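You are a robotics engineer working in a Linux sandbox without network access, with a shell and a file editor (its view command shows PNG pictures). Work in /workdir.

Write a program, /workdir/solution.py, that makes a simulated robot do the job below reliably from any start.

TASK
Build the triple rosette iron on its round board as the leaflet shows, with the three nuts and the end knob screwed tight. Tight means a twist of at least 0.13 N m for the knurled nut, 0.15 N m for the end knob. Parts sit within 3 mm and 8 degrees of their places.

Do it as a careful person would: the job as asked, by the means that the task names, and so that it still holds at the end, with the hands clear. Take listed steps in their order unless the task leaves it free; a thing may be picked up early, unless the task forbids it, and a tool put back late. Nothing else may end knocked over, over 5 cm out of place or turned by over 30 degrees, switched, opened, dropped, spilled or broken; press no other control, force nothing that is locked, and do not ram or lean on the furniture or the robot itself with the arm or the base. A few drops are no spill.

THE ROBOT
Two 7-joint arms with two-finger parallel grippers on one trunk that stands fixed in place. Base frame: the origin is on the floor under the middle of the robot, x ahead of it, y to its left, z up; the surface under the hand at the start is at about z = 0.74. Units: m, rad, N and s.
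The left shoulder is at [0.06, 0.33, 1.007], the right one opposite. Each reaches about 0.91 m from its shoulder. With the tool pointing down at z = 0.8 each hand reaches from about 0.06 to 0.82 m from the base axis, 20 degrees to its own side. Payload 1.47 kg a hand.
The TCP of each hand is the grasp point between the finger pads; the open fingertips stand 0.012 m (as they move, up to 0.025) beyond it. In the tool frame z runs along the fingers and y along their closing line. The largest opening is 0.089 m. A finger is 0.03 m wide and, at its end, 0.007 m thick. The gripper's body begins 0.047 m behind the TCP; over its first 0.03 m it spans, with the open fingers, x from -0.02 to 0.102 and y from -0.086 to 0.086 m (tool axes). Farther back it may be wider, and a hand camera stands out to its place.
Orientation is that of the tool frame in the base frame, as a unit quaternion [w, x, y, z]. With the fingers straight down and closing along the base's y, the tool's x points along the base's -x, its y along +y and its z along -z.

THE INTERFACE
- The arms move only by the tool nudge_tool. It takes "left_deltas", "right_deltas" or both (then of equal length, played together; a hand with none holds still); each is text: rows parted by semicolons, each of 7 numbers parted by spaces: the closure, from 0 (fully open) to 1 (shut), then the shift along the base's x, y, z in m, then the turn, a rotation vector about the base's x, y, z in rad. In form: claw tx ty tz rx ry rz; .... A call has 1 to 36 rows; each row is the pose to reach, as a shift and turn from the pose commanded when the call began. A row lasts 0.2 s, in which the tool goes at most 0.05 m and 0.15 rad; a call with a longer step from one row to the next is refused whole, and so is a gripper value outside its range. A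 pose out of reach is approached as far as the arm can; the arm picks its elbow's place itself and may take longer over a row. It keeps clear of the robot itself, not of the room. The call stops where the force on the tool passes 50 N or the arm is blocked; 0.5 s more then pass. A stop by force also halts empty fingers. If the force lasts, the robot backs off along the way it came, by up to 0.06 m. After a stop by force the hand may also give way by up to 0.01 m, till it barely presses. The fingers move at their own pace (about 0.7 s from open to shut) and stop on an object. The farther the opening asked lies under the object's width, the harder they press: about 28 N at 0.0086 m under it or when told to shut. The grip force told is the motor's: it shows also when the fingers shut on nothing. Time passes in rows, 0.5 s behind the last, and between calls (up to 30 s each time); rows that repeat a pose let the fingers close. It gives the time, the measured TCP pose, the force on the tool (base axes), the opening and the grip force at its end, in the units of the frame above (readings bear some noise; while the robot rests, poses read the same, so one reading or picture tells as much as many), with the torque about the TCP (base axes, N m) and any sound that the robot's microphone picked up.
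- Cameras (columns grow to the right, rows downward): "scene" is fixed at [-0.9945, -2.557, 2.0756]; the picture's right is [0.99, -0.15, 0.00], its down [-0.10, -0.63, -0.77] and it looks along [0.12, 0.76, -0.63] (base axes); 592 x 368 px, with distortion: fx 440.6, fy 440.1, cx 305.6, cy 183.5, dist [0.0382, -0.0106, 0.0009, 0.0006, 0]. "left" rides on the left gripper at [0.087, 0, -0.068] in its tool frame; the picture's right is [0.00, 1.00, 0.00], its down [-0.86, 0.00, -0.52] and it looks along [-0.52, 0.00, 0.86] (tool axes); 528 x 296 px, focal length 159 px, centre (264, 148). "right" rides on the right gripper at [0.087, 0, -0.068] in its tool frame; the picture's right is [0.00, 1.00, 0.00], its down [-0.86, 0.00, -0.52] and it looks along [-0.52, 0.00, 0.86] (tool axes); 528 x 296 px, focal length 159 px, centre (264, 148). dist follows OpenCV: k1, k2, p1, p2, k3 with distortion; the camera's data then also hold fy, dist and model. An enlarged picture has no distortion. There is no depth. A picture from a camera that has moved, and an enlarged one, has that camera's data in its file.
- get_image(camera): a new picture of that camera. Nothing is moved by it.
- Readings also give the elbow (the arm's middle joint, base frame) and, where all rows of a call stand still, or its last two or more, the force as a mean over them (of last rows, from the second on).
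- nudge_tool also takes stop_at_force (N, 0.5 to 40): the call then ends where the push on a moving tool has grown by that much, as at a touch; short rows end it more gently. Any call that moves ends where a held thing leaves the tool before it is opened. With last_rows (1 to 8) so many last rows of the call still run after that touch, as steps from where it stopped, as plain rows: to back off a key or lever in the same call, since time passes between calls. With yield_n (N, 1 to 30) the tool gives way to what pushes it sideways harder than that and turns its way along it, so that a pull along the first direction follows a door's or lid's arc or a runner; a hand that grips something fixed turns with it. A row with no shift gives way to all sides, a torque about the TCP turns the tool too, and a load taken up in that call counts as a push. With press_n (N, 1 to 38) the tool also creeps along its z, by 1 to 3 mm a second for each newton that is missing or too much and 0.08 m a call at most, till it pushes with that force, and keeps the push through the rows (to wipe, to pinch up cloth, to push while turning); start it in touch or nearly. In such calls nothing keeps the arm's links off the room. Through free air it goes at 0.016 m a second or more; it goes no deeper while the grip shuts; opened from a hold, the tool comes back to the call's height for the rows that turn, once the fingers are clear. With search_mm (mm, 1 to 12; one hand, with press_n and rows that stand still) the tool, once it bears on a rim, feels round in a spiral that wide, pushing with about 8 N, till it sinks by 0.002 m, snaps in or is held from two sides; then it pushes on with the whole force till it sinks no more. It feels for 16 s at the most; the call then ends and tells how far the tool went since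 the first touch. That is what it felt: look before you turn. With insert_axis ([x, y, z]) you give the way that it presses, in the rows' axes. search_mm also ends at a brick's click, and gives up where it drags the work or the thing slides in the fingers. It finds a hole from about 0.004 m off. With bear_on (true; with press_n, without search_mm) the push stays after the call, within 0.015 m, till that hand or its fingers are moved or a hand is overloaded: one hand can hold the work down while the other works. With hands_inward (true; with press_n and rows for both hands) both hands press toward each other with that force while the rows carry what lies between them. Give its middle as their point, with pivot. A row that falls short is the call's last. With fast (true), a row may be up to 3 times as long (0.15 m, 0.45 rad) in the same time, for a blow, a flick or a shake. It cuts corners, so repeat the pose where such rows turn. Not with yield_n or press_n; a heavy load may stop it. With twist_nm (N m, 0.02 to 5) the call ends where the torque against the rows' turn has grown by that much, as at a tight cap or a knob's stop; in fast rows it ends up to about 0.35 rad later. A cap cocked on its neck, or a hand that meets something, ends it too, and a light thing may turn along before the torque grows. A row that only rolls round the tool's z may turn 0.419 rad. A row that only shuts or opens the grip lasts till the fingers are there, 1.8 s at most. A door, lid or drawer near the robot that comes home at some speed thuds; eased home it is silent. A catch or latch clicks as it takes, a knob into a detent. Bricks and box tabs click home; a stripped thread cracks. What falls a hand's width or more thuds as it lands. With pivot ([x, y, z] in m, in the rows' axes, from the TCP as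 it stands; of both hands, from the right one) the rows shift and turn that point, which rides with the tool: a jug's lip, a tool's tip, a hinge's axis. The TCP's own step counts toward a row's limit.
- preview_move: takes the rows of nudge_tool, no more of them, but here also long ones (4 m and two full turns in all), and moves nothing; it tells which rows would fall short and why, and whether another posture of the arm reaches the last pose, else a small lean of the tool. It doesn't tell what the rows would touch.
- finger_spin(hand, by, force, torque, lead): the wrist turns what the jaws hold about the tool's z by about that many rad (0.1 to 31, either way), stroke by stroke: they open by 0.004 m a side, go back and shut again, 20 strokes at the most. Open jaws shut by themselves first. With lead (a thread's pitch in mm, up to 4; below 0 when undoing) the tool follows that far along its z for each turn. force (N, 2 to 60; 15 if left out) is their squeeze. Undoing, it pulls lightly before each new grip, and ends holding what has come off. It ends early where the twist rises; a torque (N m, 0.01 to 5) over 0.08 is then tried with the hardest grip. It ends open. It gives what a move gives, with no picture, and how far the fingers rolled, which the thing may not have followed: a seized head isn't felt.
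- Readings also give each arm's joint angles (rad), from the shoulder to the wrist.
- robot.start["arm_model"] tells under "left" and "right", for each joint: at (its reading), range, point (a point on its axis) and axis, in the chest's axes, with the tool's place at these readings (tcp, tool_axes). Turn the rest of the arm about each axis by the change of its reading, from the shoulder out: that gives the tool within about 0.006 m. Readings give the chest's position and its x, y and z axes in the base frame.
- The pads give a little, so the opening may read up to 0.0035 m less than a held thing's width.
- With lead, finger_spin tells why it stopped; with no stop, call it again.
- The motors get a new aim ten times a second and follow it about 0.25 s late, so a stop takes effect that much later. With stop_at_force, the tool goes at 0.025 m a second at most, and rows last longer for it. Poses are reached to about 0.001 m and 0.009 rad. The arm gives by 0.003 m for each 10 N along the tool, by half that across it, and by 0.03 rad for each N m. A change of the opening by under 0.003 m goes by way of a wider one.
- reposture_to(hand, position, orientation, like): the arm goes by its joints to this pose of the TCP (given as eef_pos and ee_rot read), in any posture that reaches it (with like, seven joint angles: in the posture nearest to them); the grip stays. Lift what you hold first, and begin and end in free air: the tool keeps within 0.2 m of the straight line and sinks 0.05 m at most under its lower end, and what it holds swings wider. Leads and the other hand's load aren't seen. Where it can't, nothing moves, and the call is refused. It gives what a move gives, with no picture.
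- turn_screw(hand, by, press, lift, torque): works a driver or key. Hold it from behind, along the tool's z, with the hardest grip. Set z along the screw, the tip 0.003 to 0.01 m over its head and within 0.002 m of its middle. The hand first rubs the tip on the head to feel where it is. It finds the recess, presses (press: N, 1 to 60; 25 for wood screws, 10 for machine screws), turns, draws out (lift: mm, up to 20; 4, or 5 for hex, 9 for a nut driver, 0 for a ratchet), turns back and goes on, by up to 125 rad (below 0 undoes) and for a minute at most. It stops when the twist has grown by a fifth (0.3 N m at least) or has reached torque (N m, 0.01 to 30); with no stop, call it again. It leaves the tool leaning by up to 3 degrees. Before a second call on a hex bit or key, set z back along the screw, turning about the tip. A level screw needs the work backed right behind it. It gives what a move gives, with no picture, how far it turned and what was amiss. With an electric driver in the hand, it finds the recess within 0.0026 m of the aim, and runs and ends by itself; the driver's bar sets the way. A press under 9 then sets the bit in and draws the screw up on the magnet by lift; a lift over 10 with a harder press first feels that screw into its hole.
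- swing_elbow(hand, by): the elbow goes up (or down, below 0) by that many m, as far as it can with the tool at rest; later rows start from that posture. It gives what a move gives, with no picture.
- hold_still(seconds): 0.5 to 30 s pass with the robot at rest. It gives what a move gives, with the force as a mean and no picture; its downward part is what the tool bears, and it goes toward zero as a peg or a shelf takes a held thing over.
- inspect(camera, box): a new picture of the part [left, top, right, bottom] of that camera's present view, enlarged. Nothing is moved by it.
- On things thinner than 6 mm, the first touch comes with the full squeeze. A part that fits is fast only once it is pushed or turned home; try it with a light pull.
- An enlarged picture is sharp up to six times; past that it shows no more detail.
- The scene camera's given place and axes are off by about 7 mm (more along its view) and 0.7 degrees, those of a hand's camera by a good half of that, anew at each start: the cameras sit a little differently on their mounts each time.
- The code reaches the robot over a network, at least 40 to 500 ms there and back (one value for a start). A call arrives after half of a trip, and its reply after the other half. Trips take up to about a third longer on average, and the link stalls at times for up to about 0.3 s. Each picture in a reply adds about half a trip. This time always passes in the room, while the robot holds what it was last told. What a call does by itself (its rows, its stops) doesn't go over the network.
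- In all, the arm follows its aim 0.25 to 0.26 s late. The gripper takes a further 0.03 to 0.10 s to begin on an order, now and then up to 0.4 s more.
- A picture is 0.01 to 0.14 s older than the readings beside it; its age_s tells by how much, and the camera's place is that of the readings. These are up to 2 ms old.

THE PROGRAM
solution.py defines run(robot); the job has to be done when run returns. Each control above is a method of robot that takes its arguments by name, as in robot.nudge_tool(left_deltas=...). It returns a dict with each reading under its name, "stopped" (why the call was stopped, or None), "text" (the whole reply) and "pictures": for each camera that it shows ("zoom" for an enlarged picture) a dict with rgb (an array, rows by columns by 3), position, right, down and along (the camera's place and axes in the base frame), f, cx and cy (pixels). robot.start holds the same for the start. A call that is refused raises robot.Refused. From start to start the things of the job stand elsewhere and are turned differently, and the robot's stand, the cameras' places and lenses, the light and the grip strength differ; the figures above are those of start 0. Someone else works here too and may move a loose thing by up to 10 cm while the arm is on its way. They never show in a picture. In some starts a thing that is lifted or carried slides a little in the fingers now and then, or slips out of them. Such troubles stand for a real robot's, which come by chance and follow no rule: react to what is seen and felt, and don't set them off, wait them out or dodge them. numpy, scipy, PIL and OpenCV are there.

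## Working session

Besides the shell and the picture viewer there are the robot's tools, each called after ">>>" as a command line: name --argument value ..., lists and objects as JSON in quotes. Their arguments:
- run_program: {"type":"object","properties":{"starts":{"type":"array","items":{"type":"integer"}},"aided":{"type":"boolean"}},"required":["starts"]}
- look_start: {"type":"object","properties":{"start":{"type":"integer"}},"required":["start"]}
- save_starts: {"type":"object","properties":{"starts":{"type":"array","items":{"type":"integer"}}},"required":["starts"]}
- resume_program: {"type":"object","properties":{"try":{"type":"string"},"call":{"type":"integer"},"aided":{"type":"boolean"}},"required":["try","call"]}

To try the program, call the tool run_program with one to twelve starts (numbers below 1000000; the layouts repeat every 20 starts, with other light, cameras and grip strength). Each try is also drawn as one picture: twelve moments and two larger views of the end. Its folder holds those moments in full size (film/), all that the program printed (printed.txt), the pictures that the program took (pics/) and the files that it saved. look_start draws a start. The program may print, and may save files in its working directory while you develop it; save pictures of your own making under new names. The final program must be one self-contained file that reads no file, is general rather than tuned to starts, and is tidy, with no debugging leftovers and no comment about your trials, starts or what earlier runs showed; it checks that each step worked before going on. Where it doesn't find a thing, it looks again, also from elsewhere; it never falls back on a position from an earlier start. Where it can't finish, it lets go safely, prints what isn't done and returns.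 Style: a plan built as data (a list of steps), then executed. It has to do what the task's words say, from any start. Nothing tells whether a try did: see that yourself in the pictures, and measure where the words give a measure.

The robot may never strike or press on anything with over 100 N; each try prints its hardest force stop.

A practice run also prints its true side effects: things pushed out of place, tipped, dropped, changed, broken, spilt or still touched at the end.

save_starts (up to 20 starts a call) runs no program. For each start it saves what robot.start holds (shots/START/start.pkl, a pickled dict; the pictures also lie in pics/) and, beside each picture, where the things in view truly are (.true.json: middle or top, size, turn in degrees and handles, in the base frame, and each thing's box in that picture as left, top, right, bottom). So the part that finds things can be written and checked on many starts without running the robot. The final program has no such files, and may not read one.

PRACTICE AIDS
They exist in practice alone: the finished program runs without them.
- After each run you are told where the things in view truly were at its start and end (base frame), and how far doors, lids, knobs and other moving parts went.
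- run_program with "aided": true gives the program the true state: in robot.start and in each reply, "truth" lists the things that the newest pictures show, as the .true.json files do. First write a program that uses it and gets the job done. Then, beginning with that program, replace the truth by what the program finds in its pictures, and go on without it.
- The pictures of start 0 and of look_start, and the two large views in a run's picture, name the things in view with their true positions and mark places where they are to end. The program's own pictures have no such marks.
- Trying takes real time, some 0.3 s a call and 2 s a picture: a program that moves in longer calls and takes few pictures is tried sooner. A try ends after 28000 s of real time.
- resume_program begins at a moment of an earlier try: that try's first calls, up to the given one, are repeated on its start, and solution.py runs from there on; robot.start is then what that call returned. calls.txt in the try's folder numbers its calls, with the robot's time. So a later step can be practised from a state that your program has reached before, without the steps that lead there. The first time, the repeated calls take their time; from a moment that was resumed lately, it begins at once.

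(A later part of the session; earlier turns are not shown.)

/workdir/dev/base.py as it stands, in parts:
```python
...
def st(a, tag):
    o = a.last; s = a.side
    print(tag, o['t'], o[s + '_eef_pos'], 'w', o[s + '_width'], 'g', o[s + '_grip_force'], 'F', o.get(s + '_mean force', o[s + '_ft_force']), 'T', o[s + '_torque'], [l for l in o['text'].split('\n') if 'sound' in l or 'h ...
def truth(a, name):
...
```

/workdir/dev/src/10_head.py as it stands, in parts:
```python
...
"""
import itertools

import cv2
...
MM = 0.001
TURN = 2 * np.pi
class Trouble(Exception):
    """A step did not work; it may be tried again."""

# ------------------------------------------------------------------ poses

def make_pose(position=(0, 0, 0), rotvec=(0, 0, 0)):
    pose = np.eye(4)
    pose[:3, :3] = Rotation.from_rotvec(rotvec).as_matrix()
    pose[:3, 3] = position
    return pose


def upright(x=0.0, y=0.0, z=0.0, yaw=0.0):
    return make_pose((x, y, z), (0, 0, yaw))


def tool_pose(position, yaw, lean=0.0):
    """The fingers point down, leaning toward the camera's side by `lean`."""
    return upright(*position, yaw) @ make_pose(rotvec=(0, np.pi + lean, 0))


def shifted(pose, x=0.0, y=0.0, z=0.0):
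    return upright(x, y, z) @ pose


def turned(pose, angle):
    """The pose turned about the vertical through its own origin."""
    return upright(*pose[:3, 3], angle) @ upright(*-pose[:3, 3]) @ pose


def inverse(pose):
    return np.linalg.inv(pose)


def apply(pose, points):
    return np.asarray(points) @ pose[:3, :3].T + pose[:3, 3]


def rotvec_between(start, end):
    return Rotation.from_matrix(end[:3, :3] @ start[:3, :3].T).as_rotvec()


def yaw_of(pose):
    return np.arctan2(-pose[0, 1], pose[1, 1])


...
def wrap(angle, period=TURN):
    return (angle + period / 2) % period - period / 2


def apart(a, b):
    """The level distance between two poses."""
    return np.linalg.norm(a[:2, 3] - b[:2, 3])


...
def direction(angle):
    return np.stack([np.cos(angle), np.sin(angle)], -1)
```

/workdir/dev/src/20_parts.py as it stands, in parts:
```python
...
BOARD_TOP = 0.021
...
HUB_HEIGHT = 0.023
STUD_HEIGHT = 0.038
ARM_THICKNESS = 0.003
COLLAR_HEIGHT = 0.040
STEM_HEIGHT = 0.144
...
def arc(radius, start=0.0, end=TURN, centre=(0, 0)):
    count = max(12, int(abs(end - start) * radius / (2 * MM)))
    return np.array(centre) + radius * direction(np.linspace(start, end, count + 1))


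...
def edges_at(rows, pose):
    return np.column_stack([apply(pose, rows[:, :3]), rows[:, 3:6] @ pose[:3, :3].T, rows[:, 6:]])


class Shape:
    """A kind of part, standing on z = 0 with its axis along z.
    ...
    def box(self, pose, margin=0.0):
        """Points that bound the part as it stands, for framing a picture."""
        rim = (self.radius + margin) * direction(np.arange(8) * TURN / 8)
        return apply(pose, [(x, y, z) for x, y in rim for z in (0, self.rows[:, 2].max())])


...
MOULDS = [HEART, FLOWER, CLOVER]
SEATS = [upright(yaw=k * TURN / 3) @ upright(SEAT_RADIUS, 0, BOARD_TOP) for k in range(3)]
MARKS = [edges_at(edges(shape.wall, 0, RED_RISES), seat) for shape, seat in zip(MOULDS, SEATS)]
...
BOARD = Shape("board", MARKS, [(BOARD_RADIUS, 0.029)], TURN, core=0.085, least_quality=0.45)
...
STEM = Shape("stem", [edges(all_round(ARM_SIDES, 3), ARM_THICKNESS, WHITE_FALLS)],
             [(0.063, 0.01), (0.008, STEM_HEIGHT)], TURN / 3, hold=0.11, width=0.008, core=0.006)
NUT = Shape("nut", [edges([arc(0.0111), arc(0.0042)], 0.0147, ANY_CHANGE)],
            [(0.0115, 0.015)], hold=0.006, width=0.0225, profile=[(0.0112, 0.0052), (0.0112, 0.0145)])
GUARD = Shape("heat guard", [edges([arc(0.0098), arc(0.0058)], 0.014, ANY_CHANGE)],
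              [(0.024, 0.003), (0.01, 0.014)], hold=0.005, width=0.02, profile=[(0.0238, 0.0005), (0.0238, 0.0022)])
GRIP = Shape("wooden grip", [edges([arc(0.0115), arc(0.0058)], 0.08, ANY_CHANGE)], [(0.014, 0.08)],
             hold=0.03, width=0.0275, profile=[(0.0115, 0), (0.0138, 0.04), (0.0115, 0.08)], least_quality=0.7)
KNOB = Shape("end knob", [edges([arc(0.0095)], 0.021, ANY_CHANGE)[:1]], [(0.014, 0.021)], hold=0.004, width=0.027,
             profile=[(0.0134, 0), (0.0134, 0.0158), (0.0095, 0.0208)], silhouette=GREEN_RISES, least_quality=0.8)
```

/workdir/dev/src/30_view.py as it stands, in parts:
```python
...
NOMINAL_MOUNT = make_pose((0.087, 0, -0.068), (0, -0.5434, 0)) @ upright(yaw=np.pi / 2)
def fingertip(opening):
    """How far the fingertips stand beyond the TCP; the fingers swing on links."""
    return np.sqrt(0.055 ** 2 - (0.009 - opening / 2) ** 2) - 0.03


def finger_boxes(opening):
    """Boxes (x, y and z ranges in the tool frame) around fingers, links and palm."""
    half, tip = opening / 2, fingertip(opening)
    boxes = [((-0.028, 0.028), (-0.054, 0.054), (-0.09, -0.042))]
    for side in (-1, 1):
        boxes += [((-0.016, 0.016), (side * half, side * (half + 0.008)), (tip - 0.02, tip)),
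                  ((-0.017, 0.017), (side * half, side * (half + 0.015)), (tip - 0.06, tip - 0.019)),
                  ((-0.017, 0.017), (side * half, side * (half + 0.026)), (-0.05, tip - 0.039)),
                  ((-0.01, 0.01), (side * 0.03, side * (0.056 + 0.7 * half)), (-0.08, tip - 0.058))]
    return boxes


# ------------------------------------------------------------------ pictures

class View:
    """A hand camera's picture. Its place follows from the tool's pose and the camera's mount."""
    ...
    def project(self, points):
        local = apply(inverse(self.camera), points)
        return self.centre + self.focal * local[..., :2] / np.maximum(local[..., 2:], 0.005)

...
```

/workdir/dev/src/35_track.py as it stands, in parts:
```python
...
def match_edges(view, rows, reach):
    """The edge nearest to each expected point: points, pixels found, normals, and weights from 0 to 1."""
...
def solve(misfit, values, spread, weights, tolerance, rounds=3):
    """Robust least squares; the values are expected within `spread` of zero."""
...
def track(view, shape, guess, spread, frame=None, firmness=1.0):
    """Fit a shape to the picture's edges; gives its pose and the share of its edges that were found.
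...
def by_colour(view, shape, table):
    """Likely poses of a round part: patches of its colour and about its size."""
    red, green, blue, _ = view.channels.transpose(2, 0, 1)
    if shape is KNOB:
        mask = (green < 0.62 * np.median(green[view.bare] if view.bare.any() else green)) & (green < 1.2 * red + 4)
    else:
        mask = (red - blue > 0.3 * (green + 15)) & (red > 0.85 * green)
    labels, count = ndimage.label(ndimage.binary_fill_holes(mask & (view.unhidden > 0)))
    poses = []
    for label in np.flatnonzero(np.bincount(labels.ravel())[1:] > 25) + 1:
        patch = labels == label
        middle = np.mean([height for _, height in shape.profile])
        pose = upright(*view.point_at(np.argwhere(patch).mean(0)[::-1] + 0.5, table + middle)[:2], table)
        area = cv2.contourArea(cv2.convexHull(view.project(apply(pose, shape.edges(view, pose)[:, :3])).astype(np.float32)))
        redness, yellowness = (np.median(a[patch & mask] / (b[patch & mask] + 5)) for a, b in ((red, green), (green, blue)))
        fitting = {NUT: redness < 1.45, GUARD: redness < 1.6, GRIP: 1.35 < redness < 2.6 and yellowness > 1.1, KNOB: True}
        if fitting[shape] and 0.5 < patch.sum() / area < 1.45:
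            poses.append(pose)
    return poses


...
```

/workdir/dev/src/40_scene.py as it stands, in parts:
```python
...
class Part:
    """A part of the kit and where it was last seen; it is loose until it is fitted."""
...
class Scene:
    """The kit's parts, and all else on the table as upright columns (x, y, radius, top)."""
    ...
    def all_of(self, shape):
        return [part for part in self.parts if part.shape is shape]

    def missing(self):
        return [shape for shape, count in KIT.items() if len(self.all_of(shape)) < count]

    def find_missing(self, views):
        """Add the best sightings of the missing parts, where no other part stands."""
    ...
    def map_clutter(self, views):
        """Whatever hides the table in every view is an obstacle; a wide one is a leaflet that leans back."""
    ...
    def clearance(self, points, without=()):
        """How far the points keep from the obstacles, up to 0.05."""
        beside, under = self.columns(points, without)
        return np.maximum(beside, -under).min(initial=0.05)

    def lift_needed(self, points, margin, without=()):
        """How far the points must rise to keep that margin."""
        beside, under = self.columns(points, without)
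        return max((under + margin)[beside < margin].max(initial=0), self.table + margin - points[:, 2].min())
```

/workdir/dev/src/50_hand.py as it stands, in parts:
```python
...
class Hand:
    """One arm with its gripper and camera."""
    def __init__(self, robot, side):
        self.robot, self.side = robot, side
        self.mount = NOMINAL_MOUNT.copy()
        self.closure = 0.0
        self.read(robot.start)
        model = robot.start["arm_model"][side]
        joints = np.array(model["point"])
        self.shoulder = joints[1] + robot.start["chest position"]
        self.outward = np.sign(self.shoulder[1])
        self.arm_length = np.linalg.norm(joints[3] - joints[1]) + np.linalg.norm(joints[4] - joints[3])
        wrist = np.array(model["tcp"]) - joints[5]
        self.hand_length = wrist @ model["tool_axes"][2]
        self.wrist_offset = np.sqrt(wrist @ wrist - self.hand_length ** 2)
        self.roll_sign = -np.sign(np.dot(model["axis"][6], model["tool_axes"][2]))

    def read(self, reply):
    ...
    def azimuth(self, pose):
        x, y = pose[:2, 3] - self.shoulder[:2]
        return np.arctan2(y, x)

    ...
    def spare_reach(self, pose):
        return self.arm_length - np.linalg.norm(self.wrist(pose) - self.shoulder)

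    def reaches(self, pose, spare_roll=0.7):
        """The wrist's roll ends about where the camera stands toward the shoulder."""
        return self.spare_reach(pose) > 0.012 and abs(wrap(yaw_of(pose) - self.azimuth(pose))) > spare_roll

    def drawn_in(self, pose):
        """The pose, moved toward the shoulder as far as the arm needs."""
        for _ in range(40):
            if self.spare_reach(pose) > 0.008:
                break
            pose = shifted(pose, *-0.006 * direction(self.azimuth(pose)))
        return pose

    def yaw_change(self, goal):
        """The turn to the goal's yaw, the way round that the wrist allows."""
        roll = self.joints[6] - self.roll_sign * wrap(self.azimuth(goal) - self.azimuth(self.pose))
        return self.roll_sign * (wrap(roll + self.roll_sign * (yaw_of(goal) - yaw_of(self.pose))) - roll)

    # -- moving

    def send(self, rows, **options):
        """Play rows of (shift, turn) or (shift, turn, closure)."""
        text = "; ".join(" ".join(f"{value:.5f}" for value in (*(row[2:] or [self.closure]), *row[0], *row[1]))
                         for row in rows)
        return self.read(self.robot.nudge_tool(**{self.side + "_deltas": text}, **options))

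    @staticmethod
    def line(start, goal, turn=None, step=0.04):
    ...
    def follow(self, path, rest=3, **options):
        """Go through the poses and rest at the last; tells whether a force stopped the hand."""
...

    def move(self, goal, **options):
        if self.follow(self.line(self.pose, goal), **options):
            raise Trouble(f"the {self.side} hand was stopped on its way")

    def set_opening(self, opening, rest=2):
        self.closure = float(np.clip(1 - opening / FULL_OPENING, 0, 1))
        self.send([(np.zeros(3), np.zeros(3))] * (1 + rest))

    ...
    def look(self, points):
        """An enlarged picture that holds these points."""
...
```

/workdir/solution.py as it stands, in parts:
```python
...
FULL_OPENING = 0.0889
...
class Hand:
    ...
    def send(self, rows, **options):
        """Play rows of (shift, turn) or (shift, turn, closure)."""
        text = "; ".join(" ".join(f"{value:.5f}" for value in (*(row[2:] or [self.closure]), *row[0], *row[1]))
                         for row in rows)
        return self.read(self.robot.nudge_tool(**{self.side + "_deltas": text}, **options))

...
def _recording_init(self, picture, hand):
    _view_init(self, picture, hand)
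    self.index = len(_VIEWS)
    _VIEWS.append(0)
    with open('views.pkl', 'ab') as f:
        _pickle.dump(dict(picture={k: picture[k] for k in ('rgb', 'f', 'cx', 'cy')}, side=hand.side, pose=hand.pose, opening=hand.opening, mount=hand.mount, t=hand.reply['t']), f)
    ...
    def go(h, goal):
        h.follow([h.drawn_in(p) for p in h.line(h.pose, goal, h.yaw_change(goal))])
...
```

View /workdir/dev/t.png

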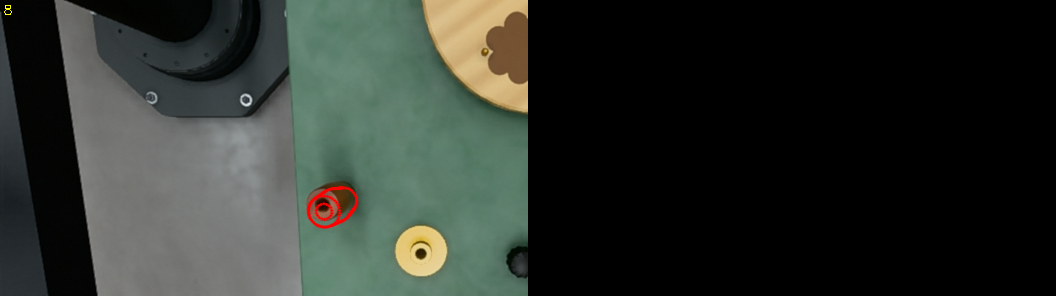

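```bash
cd /workdir/dev && python - <<'E'
p='src/35_track.py'; s=open(p).read()
s=s.replace("GRIP: 1.35 < redness < 2.6 and yellowness > 1.1","GRIP: 1.2 < redness < 2.6 and yellowness > 1.05")
open(p,'w').write(s)
p='src/30_view.py'; s=open(p).read()
s=s.replace('''    boxes = [((-0.028, 0.028), (-0.054, 0.054), (-0.09, -0.042))]
''','''    boxes = [((-0.022, 0.022), (-0.054, 0.054), (-0.078, -0.044)), ((-0.03, 0.03), (-0.054, 0.054), (-0.1, -0.078))]
''')
s=s.replace('''# ------------------------------------------------------------------ pictures
''','''def filled(boxes, spacing):
    """Points throughout these boxes."""
    return np.array([point for box in boxes for point in itertools.product(
        *(np.linspace(a, b, int(np.ceil(abs(b - a) / step)) + 1) for (a, b), step in zip(box, spacing)))])


@functools.cache
def gripper_points(opening):
    """Points that fill the fingers, the body with its side box, the camera on its boom, and the wrist."""
    body = [((-0.038, 0.038), (-0.052, 0.052), (-0.16, -0.1)), ((-0.058, -0.03), (-0.025, 0.025), (-0.118, -0.08)),
            ((0.075, 0.105), (-0.022, 0.022), (-0.098, -0.064)), ((0.036, 0.075), (-0.007, 0.007), (-0.12, -0.095))]
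    wrist = [((-0.05, 0.05), (-0.05, 0.05), (-0.3, -0.16))]
    return np.vstack([filled(finger_boxes(opening) + body, (0.011, 0.011, 0.022)), filled(wrist, (0.034, 0.034, 0.047))])


# ------------------------------------------------------------------ pictures
''')
open(p,'w').write(s)
p='src/10_head.py'; s=open(p).read()
s=s.replace("import itertools\n","import functools\nimport itertools\nfrom collections import namedtuple\n")
open(p,'w').write(s)
p='src/20_parts.py'; s=open(p).read()
s=s.replace("hold=0.03, width=0.0275","hold=0.042, width=0.0275")
open(p,'w').write(s)
p='src/50_hand.py'; s=open(p).read()
s=s.replace('''        self.closure = 0.0
''','''        self.closure = 0.0
        self.held, self.inside = None, np.eye(4)
''')
s=s.replace('''        return self.spare_reach(pose) > 0.012 and abs(''','''        return 0.012 < self.spare_reach(pose) < 0.45 and abs(''')
s=s.replace('''    # -- moving
''','''    def points(self, pose, opening):
        """Points that fill the hand at this pose, with the part that it holds."""
        points = [apply(pose, gripper_points(round(opening, 3))), self.wrist(pose) + filled([[(-0.05, 0.05)] * 3], [0.05] * 3)]
        if self.held:
            rim = arc(self.held.shape.radius)[::4]
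            points.append(apply(pose @ self.inside, [(*share * point, 0) for point in rim for share in (0.4, 0.7, 1)]))
        return np.vstack(points)

    # -- moving
''')
s=s.replace('''    def set_opening(''','''    def settle(self, goal):
        """Go to the goal and take out what the arm misses it by."""
        for _ in range(5):
            self.move(goal)
            if apart(self.pose, goal) < 0.4 * MM and np.linalg.norm(rotvec_between(self.pose, goal)) < 0.008:
                break

    def lower(self, depth, force):
        """Go straight down until a touch; tells whether there was one."""
        return self.follow(self.line(self.pose, shifted(self.pose, z=-depth), step=0.004), rest=2, stop_at_force=force)

    def set_opening(''')
open(p,'w').write(s)
E
cat > src/60_job.py <<'E'

# ------------------------------------------------------------------ the plan

# `seat` is the part's place on the board, `entry` the height at which it meets the pegs, studs or rod.
Step = namedtuple("Step", "name shape seat entry torque", defaults=[0.0])
STUD_TOP = BOARD_TOP + STUD_HEIGHT
STEM_BASE = BOARD_TOP + HUB_HEIGHT
ROD_TOP = STEM_BASE + STEM_HEIGHT
GUARD_BASE = STEM_BASE + COLLAR_HEIGHT
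PLAN = [
    *(Step(f"set the {shape.name} in its outline", shape, seat, BOARD.height) for shape, seat in zip(MOULDS, SEATS)),
    Step("set the stem over the three studs", STEM, upright(z=STEM_BASE), STUD_TOP),
    *(Step(f"screw a nut on the {shape.name}'s stud", NUT, shifted(seat, z=HUB_HEIGHT + ARM_THICKNESS), STUD_TOP, 0.13)
      for shape, seat in zip(MOULDS, SEATS)),
    Step("slide the heat guard down the rod", GUARD, upright(z=GUARD_BASE), ROD_TOP),
    Step("slide the wooden grip down the rod", GRIP, upright(z=GUARD_BASE + GUARD.height), ROD_TOP),
    Step("screw the end knob on the rod", KNOB, upright(z=GUARD_BASE + GUARD.height + GRIP.height), ROD_TOP, 0.15),
]

SURVEYS = [{"left": (0.05, 0.22, 0.39), "right": (-0.12, -0.29, -0.46)},
           {"left": (-0.03, 0.14, 0.31), "right": (-0.04, -0.21, -0.38, -0.55)}]
# Yaw from the arm's direction, lean, distance, and how far the camera aims beside the board's middle.
CALIBRATION_VIEWS = [(1.8, 0.0, 0.2, 0.0), (1.9, 0.5, 0.19, 0.05), (3.1, 0.0, 0.17, -0.03),
                     (3.2, 0.5, 0.3, 0.0), (4.4, 0.4, 0.2, -0.06), (4.5, 0.0, 0.25, 0.06)]
YAWS = np.arange(24) * TURN / 24
LEANS = (0.0, 0.3, 0.55)
NUT_WINDOW = (0.21, 0.81)  # the rod passes between palm and camera at these angles from the tool's x
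IN_FINGERS = np.array([3 * MM, 0.5 * MM, 3 * MM, 0.01, 0.06, 0.02])
Grasp = namedtuple("Grasp", "hand yaw lean")


def grasp_pose(shape, pose, yaw, lean):
    """The tool's pose that holds a standing part; leaning, it holds it near the fingertips' lower corner."""
    aside = 0.005 * (lean > 0 and shape.hold < 0.01)
    height = max(shape.hold + 0.006 * np.tan(lean), 0.0035 + (0.015 - aside) * np.sin(lean))
    return tool_pose(pose[:3, 3] + (0, 0, height), yaw, lean) @ upright(aside, 0, -fingertip(shape.width))


def hover_pose(shape, pose, yaw, lean):
    return shifted(grasp_pose(shape, pose, yaw, lean), z=max(0.05, shape.height - shape.hold + 0.035))


def seen_from(point, yaw, lean, distance):
    """The tool's pose whose camera looks at the point from that distance."""
    pose = tool_pose((0, 0, 0), yaw, lean)
    return shifted(pose, *point - apply(pose @ NOMINAL_MOUNT, (0, 0, distance)))


class Job:
    """Carries out the steps with both hands, one at a time."""

    def __init__(self, robot):
        self.hands = [Hand(robot, side) for side in ("left", "right")]
        self.scene = Scene(table=0.74)
        self.fitted = []

    @property
    def board(self):
        return self.scene.all_of(BOARD)[0]

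    # -- getting about

    def route(self, hand, goal):
        """A path to the goal that rises as far as the things in between ask for."""
        line = [hand.pose] + [hand.drawn_in(pose) for pose in hand.line(hand.pose, goal, hand.yaw_change(goal), 0.03)]
        heights = [pose[2, 3] + self.scene.lift_needed(hand.points(pose, hand.opening), 0.022, [hand.held]) for pose in line]
        heights = ndimage.maximum_filter1d(heights, 3)
        heights = np.minimum(np.maximum.accumulate(heights), np.maximum.accumulate(heights[::-1])[::-1])
        corners = [hand.pose] + [hand.drawn_in(shifted(pose, z=height - pose[2, 3])) for pose, height in zip(line, heights)]
        return [pose for start, end in zip(corners, corners[1:]) for pose in hand.line(start, end)]

    def travel(self, hand, goal):
        for other in self.hands:
            parked = tool_pose((0.28, 0.48 * other.outward, 1.1), other.outward * np.pi / 2)
            if other is not hand and apart(other.pose, parked) > 0.05:
                other.go(self.route(other, parked))
        hand.go(self.route(hand, goal))
        if hand.pose[2, 3] > goal[2, 3] + 0.003:
            hand.go(hand.line(hand.pose, hand.drawn_in(goal), step=0.02))

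    # -- finding things

    def survey(self):
        """Look over the table, strip by strip, and again from other places while parts are missing."""
        views = []
        for strips in SURVEYS:
            for hand in sorted(self.hands, key=lambda hand: -hand.outward):
                for y in strips[hand.side]:
                    self.travel(hand, tool_pose((0.52, y + 0.05 * hand.outward, 1.07), hand.outward * np.pi / 2, 0.35))
                    views += [hand.look([(x, y + side, self.scene.table) for x in half for side in (-0.15, 0.15)])
                              for half in ((0.16, 0.68), (0.46, 0.98))]
            self.scene.find_missing(views)
            self.scene.map_clutter(views)
            if not self.scene.missing():
                return
        raise Trouble("not found: " + ", ".join(shape.name for shape in self.scene.missing()))

    def calibrate(self):
        """Find the cameras' mounts, the board and the table's height together, from views of the board's outlines."""
        board, matches = self.board, []
        for hand in self.hands[::-1]:
            for turn, lean, distance, beside in CALIBRATION_VIEWS:
                yaw = hand.azimuth(board.pose) + turn
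                goal = seen_from(board.pose[:3, 3] + (*beside * direction(yaw + 1), BOARD_TOP), yaw, lean, distance)
                goal = hand.drawn_in(goal)
                self.travel(hand, shifted(goal, z=self.scene.lift_needed(hand.points(goal, hand.opening), 0.022)))
                view = hand.look(BOARD.box(board.pose, -0.01))
                pose, quality = track(view, BOARD, board.pose, (0.012, 0.012, 0.012, 0.01, 0.01, 0.06))
                if quality > 0.6:
                    points, pixels, normals, weights = match_edges(view, edges_at(BOARD.rows, pose), 1.5)
                    matches.append((view, apply(inverse(pose), points), pixels, normals, weights))
        if any(sum(match[0].hand is hand for match in matches) < 4 for hand in self.hands):
            raise Trouble("the board is not seen well enough")
        start = board.pose

        def misfit(values):
            for hand, change in zip(self.hands, values[4:].reshape(2, 6)):
                hand.mount = NOMINAL_MOUNT @ make_pose(change[:3], change[3:])
            board.pose = start @ upright(*values[:4])
            return np.concatenate([((view.project(apply(board.pose, points)) - pixels) * normals).sum(1)
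                                   for view, points, pixels, normals, _ in matches])

        values, weights = np.zeros(16), np.concatenate([match[4] for match in matches])
        spread = np.array([0.02, 0.02, 0.003, 0.1] + [0.005, 0.005, 0.01, 0.01, 0.01, 0.01] * 2)
        for tolerance in (30, 3, 1):
            values = solve(misfit, values, spread, 0.05 * weights, tolerance)
        error = np.sqrt(np.average(np.minimum(misfit(values) ** 2, 9), weights=weights))
        note("calibration", len(matches), error, 1000 * values, board.pose[:3, 3], yaw_of(board.pose))
        if error > 1:
            raise Trouble("the views of the board do not agree")
        self.scene.table = board.pose[2, 3]
        for part in self.scene.parts:
            part.pose[2, 3] = self.scene.table

    def measure(self, hand, part, spread):
        """Measure a loose part where it should stand."""
        view = hand.look(part.shape.box(part.pose, 0.004 + spread))
        pose, quality = track(view, part.shape, part.pose, (spread, spread, 0, 0, 0, spread / part.shape.radius / 2))
        note("measure", view.index, part.shape.name, quality, pose[:3, 3], yaw_of(pose), 1000 * apart(pose, part.pose))
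        if quality < part.shape.least_quality:
            raise Moved(part)
        part.pose = pose

    def measure_board(self, hand):
        """Measure the board by its outlines and by the moulds and the stem on it."""
        rows = [edges_at(step.shape.rows, step.seat) for step, _ in self.fitted if step.shape.period]
        shape = Shape("board", rows + MARKS[len(rows):], BOARD.body, TURN)
        view = hand.look(shape.box(self.board.pose, -0.005))
        pose, quality = track(view, shape, self.board.pose, (3 * MM, 3 * MM, 0, 0, 0, 0.04))
        note("board", view.index, quality, pose[:3, 3], yaw_of(pose), 1000 * (pose - self.board.pose)[:2, 3])
        if quality < 0.3:
            raise Moved(self.board)
        self.board.pose = pose
        for step, part in self.fitted:
            part.pose = pose @ step.seat

    def measure_held(self, hand):
        """Measure the part in the fingers, in case it has slid."""
        shape, guess = hand.held.shape, hand.pose @ hand.inside
        view = hand.look(shape.box(guess, 0.006))
        pose, quality = track(view, shape, guess, IN_FINGERS, hand.pose @ upright(z=0.015), firmness=3)
        change = inverse(hand.pose) @ pose
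        note("held", view.index, quality, 1000 * (change - hand.inside)[:3, 3], rotvec_between(hand.inside, change))
        if quality > 0.35:
            hand.inside = change

    # -- choosing how to take a part

    def room(self, hand, pose, opening, without):
        return self.scene.clearance(hand.points(pose, opening), without)

    def placings(self, hand, inside, step, without):
        """The tool's poses that put a part, held like this, on its seat: (room, part's pose), best first."""
        seat = self.board.pose @ step.seat
        turns = np.arange(0, TURN - 0.01, step.shape.period) if step.shape.period else YAWS
        if step.shape is NUT:
            rod = yaw_of(seat) - yaw_of(seat @ inverse(inside))
            turns = [rod + sum(NUT_WINDOW) / 2 * side + (NUT_WINDOW[1] - NUT_WINDOW[0]) / 2 for side in (-1, 1)]
        options = []
        for turn in turns:
            target = turned(seat, turn)
            tool = target @ inverse(inside)
            above = shifted(tool, z=step.entry - step.seat[2, 3] + 0.025)
            sweep = [turned(tool, -angle) for angle in ((0.6,) if step.torque else ())]
            if all(hand.reaches(pose) for pose in [tool, above] + sweep):
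                comfort = abs(wrap(yaw_of(tool) - hand.azimuth(tool) - np.pi))
                options.append((comfort, target, tool))
        options = sorted(options, key=lambda option: option[0])[:9]
        rooms = [min(0.02, self.room(hand, tool, step.shape.width + 0.01, without)) - 0.002 * comfort
                 for comfort, _, tool in options]
        return sorted(((room, option[1]) for room, option in zip(rooms, options)), key=lambda item: -item[0])

    def grasps(self, part):
        """The ways to take a standing part, easiest first."""
        options = []
        for hand, yaw, lean in itertools.product(self.hands, YAWS, LEANS):
            pose = grasp_pose(part.shape, part.pose, yaw, lean)
            if hand.reaches(pose) and hand.reaches(hover_pose(part.shape, part.pose, yaw, lean)):
                strain = abs(wrap(yaw - hand.azimuth(pose) - np.pi)) + 6 * lean + 3 * max(0, -hand.outward * pose[1, 3])
                options.append((strain + 20 * max(0, 0.05 - hand.spare_reach(pose)), Grasp(hand, yaw, lean), pose))
        return sorted(options, key=lambda option: option[0])

    def direct_grasp(self, part, step):
        """The best grasp that also serves to put the part on its seat, or None."""
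        best, least = None, np.inf
        for strain, grasp, pose in self.grasps(part):
            if strain >= least or (step.torque and grasp.lean):
                continue
            room = self.room(grasp.hand, pose, part.shape.width + 0.02, [part])
            cost = strain + 200 * max(0, 0.02 - room)
            if room > 0.004 and cost < least:
                base = [other for _, other in self.fitted if step.shape is NUT] + [part, self.board]
                placings = self.placings(grasp.hand, inverse(pose) @ part.pose, step, base)
                if placings and placings[0][0] > -0.002:
                    cost += 100 * (0.02 - placings[0][0]) * (step.shape in MOULDS + [STEM])
                    if cost < least:
                        best, least = grasp, cost
        return best

    # -- handling

    def pick(self, part, grasp):
        hand, yaw, lean = grasp
        shape = part.shape
        self.travel(hand, hover_pose(shape, part.pose, yaw, lean))
        hand.set_opening(shape.width + 0.02)
        self.measure(hand, part, 0.012)
        hand.move(shifted(grasp_pose(shape, part.pose, yaw, lean), z=shape.height - shape.hold + 0.012))
        self.measure(hand, part, 0.003)
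        goal = grasp_pose(shape, part.pose, yaw, lean)
        hand.settle(shifted(goal, z=hand.pose[2, 3] - goal[2, 3]))
        if hand.lower(hand.pose[2, 3] - goal[2, 3], 5):
            raise Trouble(f"the fingers met something beside the {shape.name}")
        hand.set_opening(max(0, shape.width - 0.009), rest=4)
        note("grip", hand.opening, hand.reply[hand.side + "_grip_force"], 1000 * (hand.pose - goal)[:3, 3])
        if abs(hand.opening - shape.width) > 0.004:
            raise Trouble(f"the fingers do not hold the {shape.name}")
        self.measure(hand, part, 0.003)
        hand.held, hand.inside = part, inverse(hand.pose) @ part.pose

    def release(self, hand, pose):
        part = hand.held
        hand.held, part.pose = None, pose
        hand.set_opening(part.shape.width + 0.012, rest=3)

    def insert(self, hand, step):
        """Bring the held part over its seat and lower it; gives how far it ends above its seat."""
        base = [other for _, other in self.fitted if step.shape is NUT] + [hand.held, self.board]
        target = self.placings(hand, hand.inside, step, base)[0][1]
        seat, travel = inverse(self.board.pose) @ target, step.entry - step.seat[2, 3]

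        def tool_at(gap):
            return shifted(self.board.pose @ seat @ inverse(hand.inside), z=travel + gap)

        self.travel(hand, tool_at(0.024))
        self.measure_board(hand)
        self.measure_held(hand)
        hand.settle(tool_at(0.003))
        touched = hand.lower(travel + 0.007, 6)
        above = (hand.pose @ hand.inside - self.board.pose @ seat)[:3, 3]
        note("insert", touched, 1000 * above, hand.force)
        return above[2]

    def carry_out(self, step):
        part = min((part for part in self.scene.all_of(step.shape) if not part.fitted), key=lambda part: apart(part.pose, self.board.pose @ step.seat))
        grasp = self.direct_grasp(part, step)
        note("grasp", step.name, grasp and (grasp.hand.side, grasp.yaw, grasp.lean))
        self.pick(part, grasp)
        hand = grasp.hand
        self.insert(hand, step)
        if step.torque:
            return
        self.release(hand, self.board.pose @ step.seat)
        part.fitted = True
        self.fitted.append((step, part))
E
python - <<'E'
p='/workdir/dev/src/50_hand.py'; s=open(p).read()
s=s.replace('''    def move(self, goal, **options):
        if self.follow(self.line(self.pose, goal), **options):
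            raise Trouble(f"the {self.side} hand was stopped on its way")
''','''    def go(self, path):
        if self.follow(path):
            raise Trouble(f"the {self.side} hand was stopped on its way: {self.reply['stopped']}")

    def move(self, goal):
        self.go(self.line(self.pose, goal))
''')
open(p,'w').write(s)
p='/workdir/dev/src/10_head.py'; s=open(p).read()
s=s.replace('''

# ------------------------------------------------------------------ poses''','''

class Moved(Trouble):
    """A part is no longer where it was seen."""

    def __init__(self, part):
        super().__init__(f"the {part.shape.name} is not where it was")
        self.part = part


# ------------------------------------------------------------------ poses''')
open(p,'w').write(s)
E
cat > rec.py <<'E'

# ---- dev recorder
import pickle as _pickle, base64 as _b64, time as _time
np.set_printoptions(suppress=True, linewidth=200, precision=4)
_VIEWS = []
_CALLS = [0, 0.0]
_LOG = open('log.txt', 'a')
def note(*a):
    print(f'[{_CALLS[0]} {_CALLS[1]:.0f}s]', *(round(float(x), 4) if isinstance(x, (float, np.floating)) else x for x in a), file=_LOG, flush=True)
_view_init = View.__init__
def _recording_init(self, picture, hand):
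    _view_init(self, picture, hand)
    self.index = len(_VIEWS)
    _VIEWS.append(0)
    with open('views.pkl', 'ab') as f:
        _pickle.dump(dict(picture={k: picture[k] for k in ('rgb', 'f', 'cx', 'cy')}, side=hand.side, pose=hand.pose, opening=hand.opening, mount=hand.mount, t=hand.reply['t'], inside=hand.inside, held=hand.held and hand.held.shape.name), f)
View.__init__ = _recording_init
class _Counting:
    def __init__(self, robot): self._r = robot; self.start = robot.start; self.Refused = robot.Refused
    def __getattr__(self, name):
        def call(**k):
            _CALLS[0] += 1
            r = getattr(self._r, name)(**k)
            _CALLS[1] = r.get('t') or _CALLS[1]
            with open('texts.txt', 'a') as f: print(f'#{_CALLS[0]} {name}', {a: (b if len(str(b)) < 90 else '..' + b[-70:]) for a, b in k.items()}, '\n', r['text'], file=f)
            return r
        return call
def _dump(job, tag):
    sc = job.scene
    d = dict(call=_CALLS[0], table=sc.table, clutter=sc.clutter, bare=sc.bare, parts=[(p.shape.name, p.pose, p.fitted) for p in sc.parts],
             fitted=[([s.name for s in PLAN].index(s.name), sc.parts.index(p)) for s, p in job.fitted],
             hands=[(h.mount, h.closure, h.held and sc.parts.index(h.held), h.inside, h.pose, h.opening, h.joints) for h in job.hands])
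    _pickle.dump(d, open(f'state_{_CALLS[0]:04d}_{tag}.pkl', 'wb'))
def _load(job, d):
    sc = job.scene; sc.table, sc.clutter, sc.bare = d['table'], d['clutter'], d['bare']
    by = {s.name: s for s in KIT}
    for n, p, f in d['parts']:
        sc.parts.append(Part(by[n], p)); sc.parts[-1].fitted = f
    job.fitted = [(PLAN[i], sc.parts[j]) for i, j in d['fitted']]
    for h, (m, c, k, ins, *_) in zip(job.hands, d['hands']):
        h.mount, h.closure, h.held, h.inside = m, c, (None if k is None else sc.parts[k]), ins
    _CALLS[0] = d['call']
E
cat > build.py <<'E'
"""build.py main.py [state.pkl] -> solution.py (dev)"""
import sys,glob,base64,pickle
src=''.join(open(f).read() for f in sorted(glob.glob('/workdir/dev/src/*.py')))+open('/workdir/dev/rec.py').read()
if len(sys.argv)>2:
    st=pickle.load(open('/workdir/shots/4/start.pkl','rb'))
    src+='\n_STATE=_pickle.loads(_b64.b64decode(%r))\n'%base64.b64encode(open(sys.argv[2],'rb').read())
    run=sys.argv[2].rsplit('/',1)[0]
    src+='_START=_pickle.loads(_b64.b64decode(%r))\n'%base64.b64encode(open(run+'/start_small.pkl','rb').read())
    print('resume at call',pickle.load(open(sys.argv[2],'rb'))['call'])
else: src+='\n_STATE=None\n'
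src+='''
def _begin(robot):
    robot = _Counting(robot)
    if _STATE:
        robot.start = {**_START, **{k: v for k, v in robot.start.items() if k != 'pictures'}}
    small = {k: v for k, v in robot.start.items() if k not in ('truth',)}
    small['pictures'] = {c: {k: v for k, v in p.items() if k != 'rgb'} for c, p in small['pictures'].items()}
    _pickle.dump(small, open('start_small.pkl', 'wb'))
    job = Job(robot)
    if _STATE:
        _load(job, _STATE)
        for h, d in zip(job.hands, _STATE['hands']): h.pose, h.opening, h.joints = d[4:]
    return robot, job
'''
src+=open(sys.argv[1]).read()
open('/workdir/solution.py','w').write(src); compile(src,'s','exec')
E
cat > m1.py <<'E'

def run(robot):
    robot, job = _begin(robot)
    for h in job.hands: h.move(shifted(h.pose, z=1.1 - h.pose[2, 3]))
    job.survey(); _dump(job, 'survey')
    job.calibrate(); _dump(job, 'cal')
    for i, step in enumerate(PLAN[:5]):
        for attempt in range(2):
            try:
                job.carry_out(step); break
            except Moved as m:
                note('moved', m); job.scene.parts.remove(m.part)
                for h in job.hands: h.set_opening(0.05)
                job.survey()
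        _dump(job, f'step{i}')
E
python build.py m1.py; python - <<'E'
import pickle,numpy as np
s=pickle.load(open('/workdir/shots/4/start.pkl','rb')); print(s.keys()); print(s['arm_model']['left'])
E
```

```text
dict_keys(['stopped', 'text', 't', 'left_eef_pos', 'left_ee_rot', 'left_ft_force', 'left_torque', 'left_width', 'left_grip_force', 'left_joint angles', 'left_elbow', 'right_eef_pos', 'right_ee_rot', 'right_ft_force', 'right_torque', 'right_width', 'right_grip_force', 'right_joint angles', 'right_elbow', 'chest position', 'chest axes', 'pictures', 'arm_model'])
{'at': [1.02346, -0.45588, -0.36757, 2.08619, -0.15952, 1.48562, -2.43735], 'range': [[-3.05433, 3.05433], [-2.02458, 2.05949], [-3.05433, 3.05433], [-0.05236, 3.15905], [-3.05433, 3.05433], [-1.65806, 3.10669], [-3.05433, 3.05433]], 'point': [[0.06, 0.33, 0.0], [0.06, 0.33, 0.0], [-0.0071, 0.4401, 0.2631], [0.0319, 0.4124, 0.2846], [0.3049, 0.1966, 0.3318], [0.3049, 0.1966, 0.3318], [0.3628, 0.1474, 0.2348]], 'axis': [[0.0, 0.0, -1.0], [0.8539, 0.5204, 0.0], [0.2291, -0.3759, -0.8979], [0.6289, 0.7612, -0.1582], [-0.7594, 0.6451, 0.085], [0.6474, 0.7621, 0.0], [0.0, 0.0, 1.0]], 'slides': [False, False, False, False, False, False, False], 'tcp': [0.3628, 0.1474, 0.085], 'tool_axes': [[-1.0, -0.0001, 0.0], [-0.0001, 1.0, 0.0], [0.0, 0.0, -1.0]]}
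```

>>> run_program --starts '[4]'

```text
start 4: the program ran to its end; ended at 278 s after 158 calls; force stops 0; side effects: ri nut2 is still touched; picture: runs/009_start4/film.png
truly, at the start (base frame, m): rosette board middle [0.545, 0.104, 0.754], turned -97.0 degrees; heart batter mould middle [0.7, 0.344, 0.759], turned -38.0 degrees; flower batter mould middle [0.435, 0.32, 0.759], turned 28.0 degrees; clover batter mould middle [0.56, 0.307, 0.759], turned 104.0 degrees; three-armed stem middle [0.623, -0.091, 0.812], turned 24.0 degrees; heat guard middle [0.414, -0.35, 0.747], turned -26.0 degrees; wooden grip middle [0.392, -0.038, 0.78], turned -107.0 degrees; knurled nut middle [0.336, 0.053, 0.747], turned -107.0 degrees; knurled nut middle [0.363, 0.132, 0.747], turned 119.0 degrees; knurled nut middle [0.452, -0.065, 0.747], turned 51.0 degrees; end knob middle [0.481, -0.29, 0.75], turned -166.0 degrees; piston rod middle [0.505, -0.358, 0.798], turned 90.0 degrees; pump spring middle [0.585, -0.36, 0.762], turned 90.0 degrees; pump lid middle [0.485, -0.48, 0.751], turned -90.0 degrees; rosette iron leaflet middle [0.832, -0.002, 0.873], turned -88.0 degrees; pump body middle [0.595, -0.48, 0.806], turned -90.0 degrees
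truly, at the end (base frame, m): rosette board middle [0.545, 0.104, 0.754], turned -97.0 degrees; heart batter mould middle [0.597, 0.097, 0.78], turned -98.0 degrees; flower batter mould middle [0.525, 0.153, 0.78], turned 22.0 degrees; clover batter mould middle [0.512, 0.061, 0.78], turned 82.0 degrees; three-armed stem middle [0.542, 0.114, 0.857], turned 22.0 degrees; heat guard middle [0.414, -0.35, 0.747], turned -26.0 degrees; wooden grip middle [0.392, -0.038, 0.78], turned -107.0 degrees; knurled nut middle [0.336, 0.053, 0.747], turned -107.0 degrees; knurled nut middle [0.363, 0.132, 0.747], turned 119.0 degrees; knurled nut middle [0.6, 0.097, 0.802], turned -150.0 degrees; end knob middle [0.481, -0.29, 0.75], turned -166.0 degrees; rosette iron leaflet middle [0.832, -0.002, 0.873], turned -88.0 degrees; wheel spacer middle [0.425, 0.62, 0.745], turned 134.0 degrees; thumb nut middle [0.48, 0.555, 0.75], turned 90.0 degrees; wheel spacer middle [0.425, 0.68, 0.745], turned 123.0 degrees; docker frame middle [0.55, 0.724, 0.842], turned -90.0 degrees
```

```bash
cd /workdir/runs/009_start4 && cat log.txt && ls *.pkl && tail -12 texts.txt | cut -c1-900; tail -3 calls.txt | cut -c1-200
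```

```text
[54 109s] calibration 12 0.2683 [ 3.628  -2.3578  0.1635  6.1354 -1.8078 -1.3212 -8.8093  2.4342 -3.3166 -8.1296  1.9954  4.1729 -2.595  -5.4544  1.0996 -1.3843] [0.5448 0.1042 0.7402] -0.1252
[54 109s] grasp set the heart mould in its outline ('left', np.float64(3.141592653589793), 0.0)
[58 116s] measure 24 heart mould 0.8697 [0.7025 0.3463 0.7402] 0.905 7.9798
[60 118s] measure 25 heart mould 0.8436 [0.7024 0.3464 0.7402] 0.9065 0.2025
[67 131s] grip 0.0056 26.5 [ 0.2372  1.1671 -0.2352]
[68 131s] measure 26 heart mould 0.8453 [0.7022 0.3477 0.7402] 0.9016 1.29
[70 135s] board 27 0.8519 [0.5448 0.1039 0.7402] -0.1225 [-0.039 -0.28 ]
[71 135s] held 28 0.7742 [ 0.198   0.0341 -0.2044] [-0.0003 -0.0024  0.0014]
[73 140s] insert True [ 0.0424 -1.4206  0.2045] [-1.27  1.49  4.52]
[74 141s] grasp set the flower mould in its outline ('left', np.float64(3.141592653589793), 0.0)
[77 146s] measure 29 flower mould 0.9667 [0.4354 0.3201 0.7402] 1.0144 2.9784
[79 148s] measure 30 flower mould 0.934 [0.435  0.32   0.7402] 1.0161 0.4308
[86 161s] grip 0.0058 26.8 [ 0.1661 -0.3058 -0.5352]
[87 161s] measure 31 flower mould 0.8848 [0.4349 0.3198 0.7402] 1.0157 0.2281
[89 164s] board 32 0.8565 [0.5453 0.1038 0.7402] -0.1352 [ 0.5085 -0.1683]
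[90 164s] held 33 0.829 [ 0.1247  0.0053 -0.3551] [-0.0003 -0.0078  0.0018]
[92 168s] insert True [ 1.1036 -0.6452  0.4552] [-1.13  0.9   8.11]
[93 170s] grasp set the clover mould in its outline ('left', np.float64(3.141592653589793), 0.0)
[96 174s] measure 34 clover mould 0.9896 [0.5602 0.3071 0.7402] 1.2979 4.4632
[98 176s] measure 35 clover mould 0.9773 [0.5601 0.307  0.7402] 1.2982 0.1832
[105 188s] grip 0.0052 26.5 [-1.0194 -0.2718 -0.3352]
[106 188s] measure 36 clover mould 0.9655 [0.5601 0.3067 0.7402] 1.2968 0.2926
[109 194s] board 37 0.8958 [0.5453 0.104  0.7402] -0.1393 [0.0508 0.1911]
[110 194s] held 38 0.9483 [ 0.2771  0.0656 -0.4034] [-0.0015 -0.0044  0.0001]
[114 201s] insert True [ 1.063  -0.2792  0.5185] [-1.08  0.83  6.75]
[115 202s] grasp set the stem over the three studs ('right', np.float64(3.665191429188092), 0.0)
[120 216s] measure 39 stem 0.9216 [ 0.6285 -0.1028  0.7402] 1.981 7.6094
[122 218s] measure 40 stem 0.9548 [ 0.6279 -0.1024  0.7402] 1.9815 0.7371
[129 232s] grip 0.0083 28.0 [-0.11    0.6552 -0.8357]
[130 232s] measure 41 stem 0.9534 [ 0.6276 -0.1017  0.7402] 1.9804 0.7025
[132 236s] board 42 0.6439 [0.5457 0.1037 0.7402] -0.1388 [ 0.3572 -0.2737]
[133 236s] held 43 0.9267 [-0.0032 -0.0367  0.1587] [0.0004 0.0036 0.0009]
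[137 243s] insert True [ 0.7207 -0.9651  1.345 ] [-0.3 -0.8  0.3]
[138 245s] grasp screw a nut on the heart mould's stud ('right', np.float64(3.141592653589793), 0.0)
[142 252s] measure 44 nut 0.7935 [ 0.452  -0.0649  0.7402] 0.0 7.1567
[144 254s] measure 45 nut 0.9348 [ 0.4519 -0.0648  0.7402] 0.0 0.1454
[151 266s] grip 0.023 24.7 [-0.1952 -0.6921  0.5826]
[152 266s] measure 46 nut 0.8788 [ 0.4514 -0.0653  0.7402] 0.0 0.6846
[155 274s] board 47 0.6049 [0.5452 0.1032 0.7402] -0.1389 [-0.484  -0.5175]
[156 274s] held 48 0.9294 [0.134  0.0213 0.0061] [-0.0002  0.0072  0.    ]
[158 278s] insert True [1.2353 0.7971 7.9946] [ 0.5 -0.1  0.6]
start_small.pkl
state_0023_survey.pkl
state_0054_cal.pkl
state_0074_step0.pkl
state_0093_step1.pkl
state_0115_step2.pkl
state_0138_step3.pkl
state_0158_step4.pkl
views.pkl
right_eef_pos: [0.5999, 0.0968, 0.8267]
right_ee_rot: [0.005, 0.173, 0.985, -0.003]
right_ft_force: [0.5, -0.1, 0.6]
right_torque: [0.01, -0.04, -0.02]
right_width: 0.023
right_grip_force: 24.6
right_joint angles: [0.377, 1.012, 0.564, 1.025, -0.515, 1.229, -1.906]
right_elbow: [0.3004, -0.2006, 1.1223]
right joints allow a turn about the tool's z of: [5.411, -1.222]
chest position: [-0.0001, 0.0, 1.0069]
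chest axes: [[1.0, 0.0, 0.0], [0.0, 1.0, 0.0], [0.0, 0.0, 1.0]]
stopped in row 5 (right hand): the force on the tool changed by as much as was asked; the commanded pose now lies on the row's line, as far along as the tool got
156 274.7 s inspect
157 276.3 s nudge_tool
158 278.0 s nudge_tool
```

View /workdir/runs/009_start4/film.png

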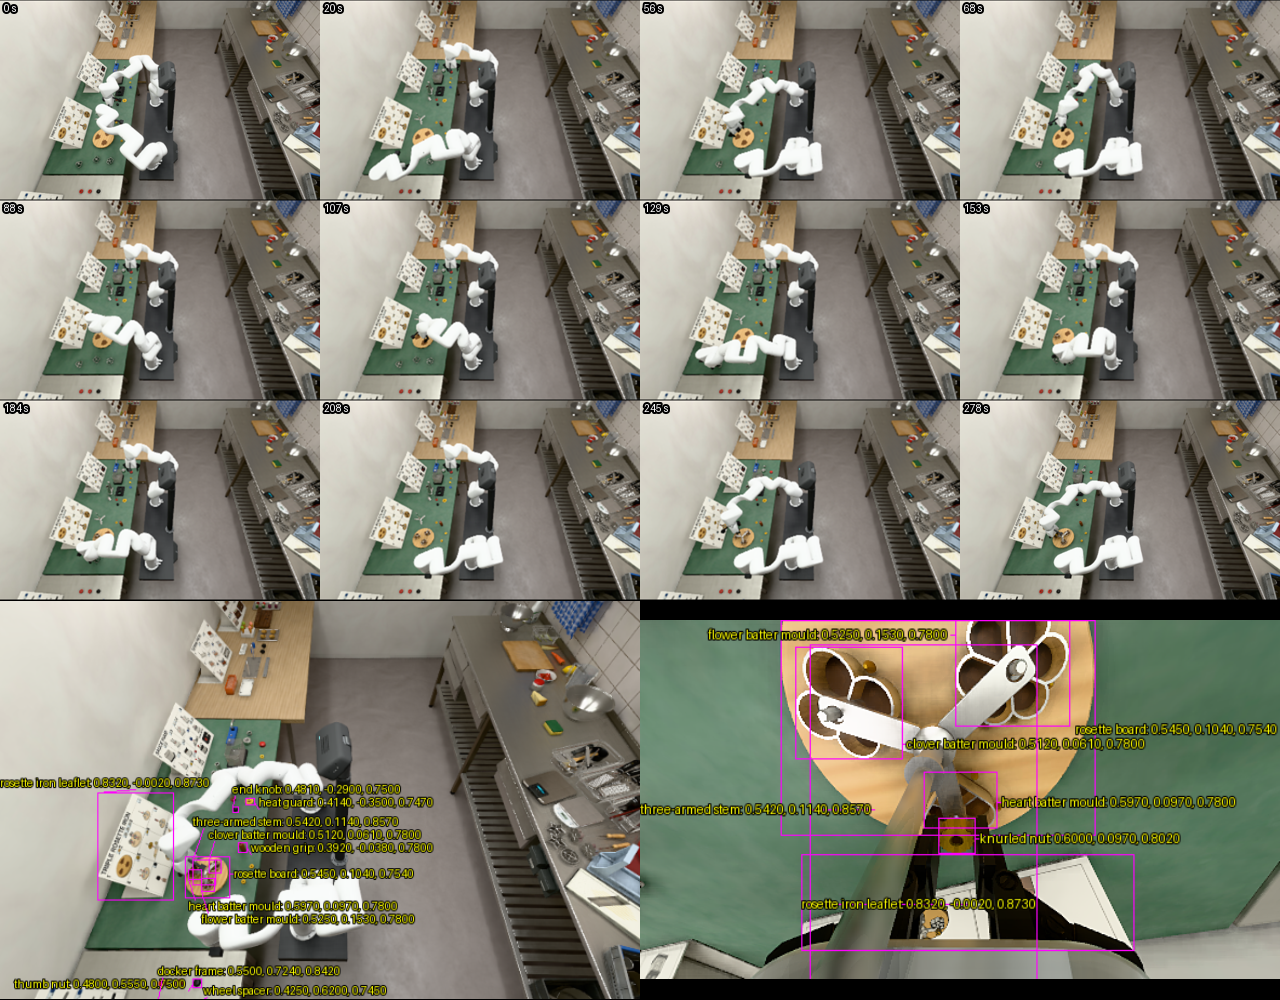

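```bash
cd /workdir/dev
cat > m2.py <<'E'

def run(robot):
    robot, job = _begin(robot)
    hand = job.hands[1]
    note(list(robot.start.keys()))
    Z = np.zeros(3); T = lambda a: np.array([0, 0, -a])
    shut = hand.closure; opened = 1 - 0.031 / FULL_OPENING
    nut = hand.pose @ hand.inside
    def show(tag):
        r = hand.reply
        note(tag, hand.pose[:3, 3], yaw_of(hand.pose), hand.force, r['right_torque'], hand.opening, r['stopped'])
    def look():
        v = hand.look(NUT.box(nut, 0.012))
        p, q = track(v, NUT, nut, (0.3 * MM, 0.3 * MM, 4 * MM, 0, 0, 0))
        note('nut', v.index, q, p[:3, 3])
        return p
    for k in range(12):
        hand.closure = shut
        hand.send([(Z, T(a)) for a in (0.15, 0.3, 0.45, 0.6, 0.6)], press_n=3, twist_nm=0.15); show('turn')
        a = 0.6
        hand.send([(Z, Z, opened), (Z, T(-0.3), opened), (Z, T(-0.6), opened), (Z, T(-0.6), opened)]); show('back')
        if k % 3 == 0: nut = look()
        hand.send([(Z, Z, shut)]); show('shut')
E
python build.py m2.py ../runs/009_start4/state_0158_step4.pkl
```

```text
resume at call 158
```

>>> resume_program --try "009_start4" --call 158

```text
start 4: the program ran to its end; ended at 334 s after 40 calls; force stops 0; side effects: ri spider is still touched; ri nut2 is still touched; picture: runs/010_start4/film.png
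truly, at the start (base frame, m): rosette board middle [0.545, 0.104, 0.754], turned -97.0 degrees; heart batter mould middle [0.7, 0.344, 0.759], turned -38.0 degrees; flower batter mould middle [0.435, 0.32, 0.759], turned 28.0 degrees; clover batter mould middle [0.56, 0.307, 0.759], turned 104.0 degrees; three-armed stem middle [0.623, -0.091, 0.812], turned 24.0 degrees; heat guard middle [0.414, -0.35, 0.747], turned -26.0 degrees; wooden grip middle [0.392, -0.038, 0.78], turned -107.0 degrees; knurled nut middle [0.336, 0.053, 0.747], turned -107.0 degrees; knurled nut middle [0.363, 0.132, 0.747], turned 119.0 degrees; knurled nut middle [0.452, -0.065, 0.747], turned 51.0 degrees; end knob middle [0.481, -0.29, 0.75], turned -166.0 degrees; piston rod middle [0.505, -0.358, 0.798], turned 90.0 degrees; pump spring middle [0.585, -0.36, 0.762], turned 90.0 degrees; pump lid middle [0.485, -0.48, 0.751], turned -90.0 degrees; rosette iron leaflet middle [0.832, -0.002, 0.873], turned -88.0 degrees; pump body middle [0.595, -0.48, 0.806], turned -90.0 degrees
truly, at the end (base frame, m): rosette board middle [0.546, 0.107, 0.754], turned -100.0 degrees; heart batter mould middle [0.595, 0.097, 0.781], turned -103.0 degrees; flower batter mould middle [0.529, 0.158, 0.78], turned 22.0 degrees; clover batter mould middle [0.513, 0.054, 0.787], turned 96.0 degrees; three-armed stem middle [0.549, 0.098, 0.868], turned 28.0 degrees; heat guard middle [0.414, -0.35, 0.747], turned -26.0 degrees; wooden grip middle [0.392, -0.038, 0.78], turned -107.0 degrees; knurled nut middle [0.336, 0.053, 0.747], turned -107.0 degrees; knurled nut middle [0.363, 0.132, 0.747], turned 119.0 degrees; knurled nut middle [0.598, 0.096, 0.802], turned -161.0 degrees; end knob middle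 [0.481, -0.29, 0.75], turned -166.0 degrees; rosette iron leaflet middle [0.832, -0.002, 0.873], turned -88.0 degrees; wheel spacer middle [0.425, 0.62, 0.745], turned 134.0 degrees; thumb nut middle [0.48, 0.555, 0.75], turned 90.0 degrees; wheel spacer middle [0.425, 0.68, 0.745], turned 123.0 degrees; docker frame middle [0.55, 0.724, 0.842], turned -90.0 degrees
```

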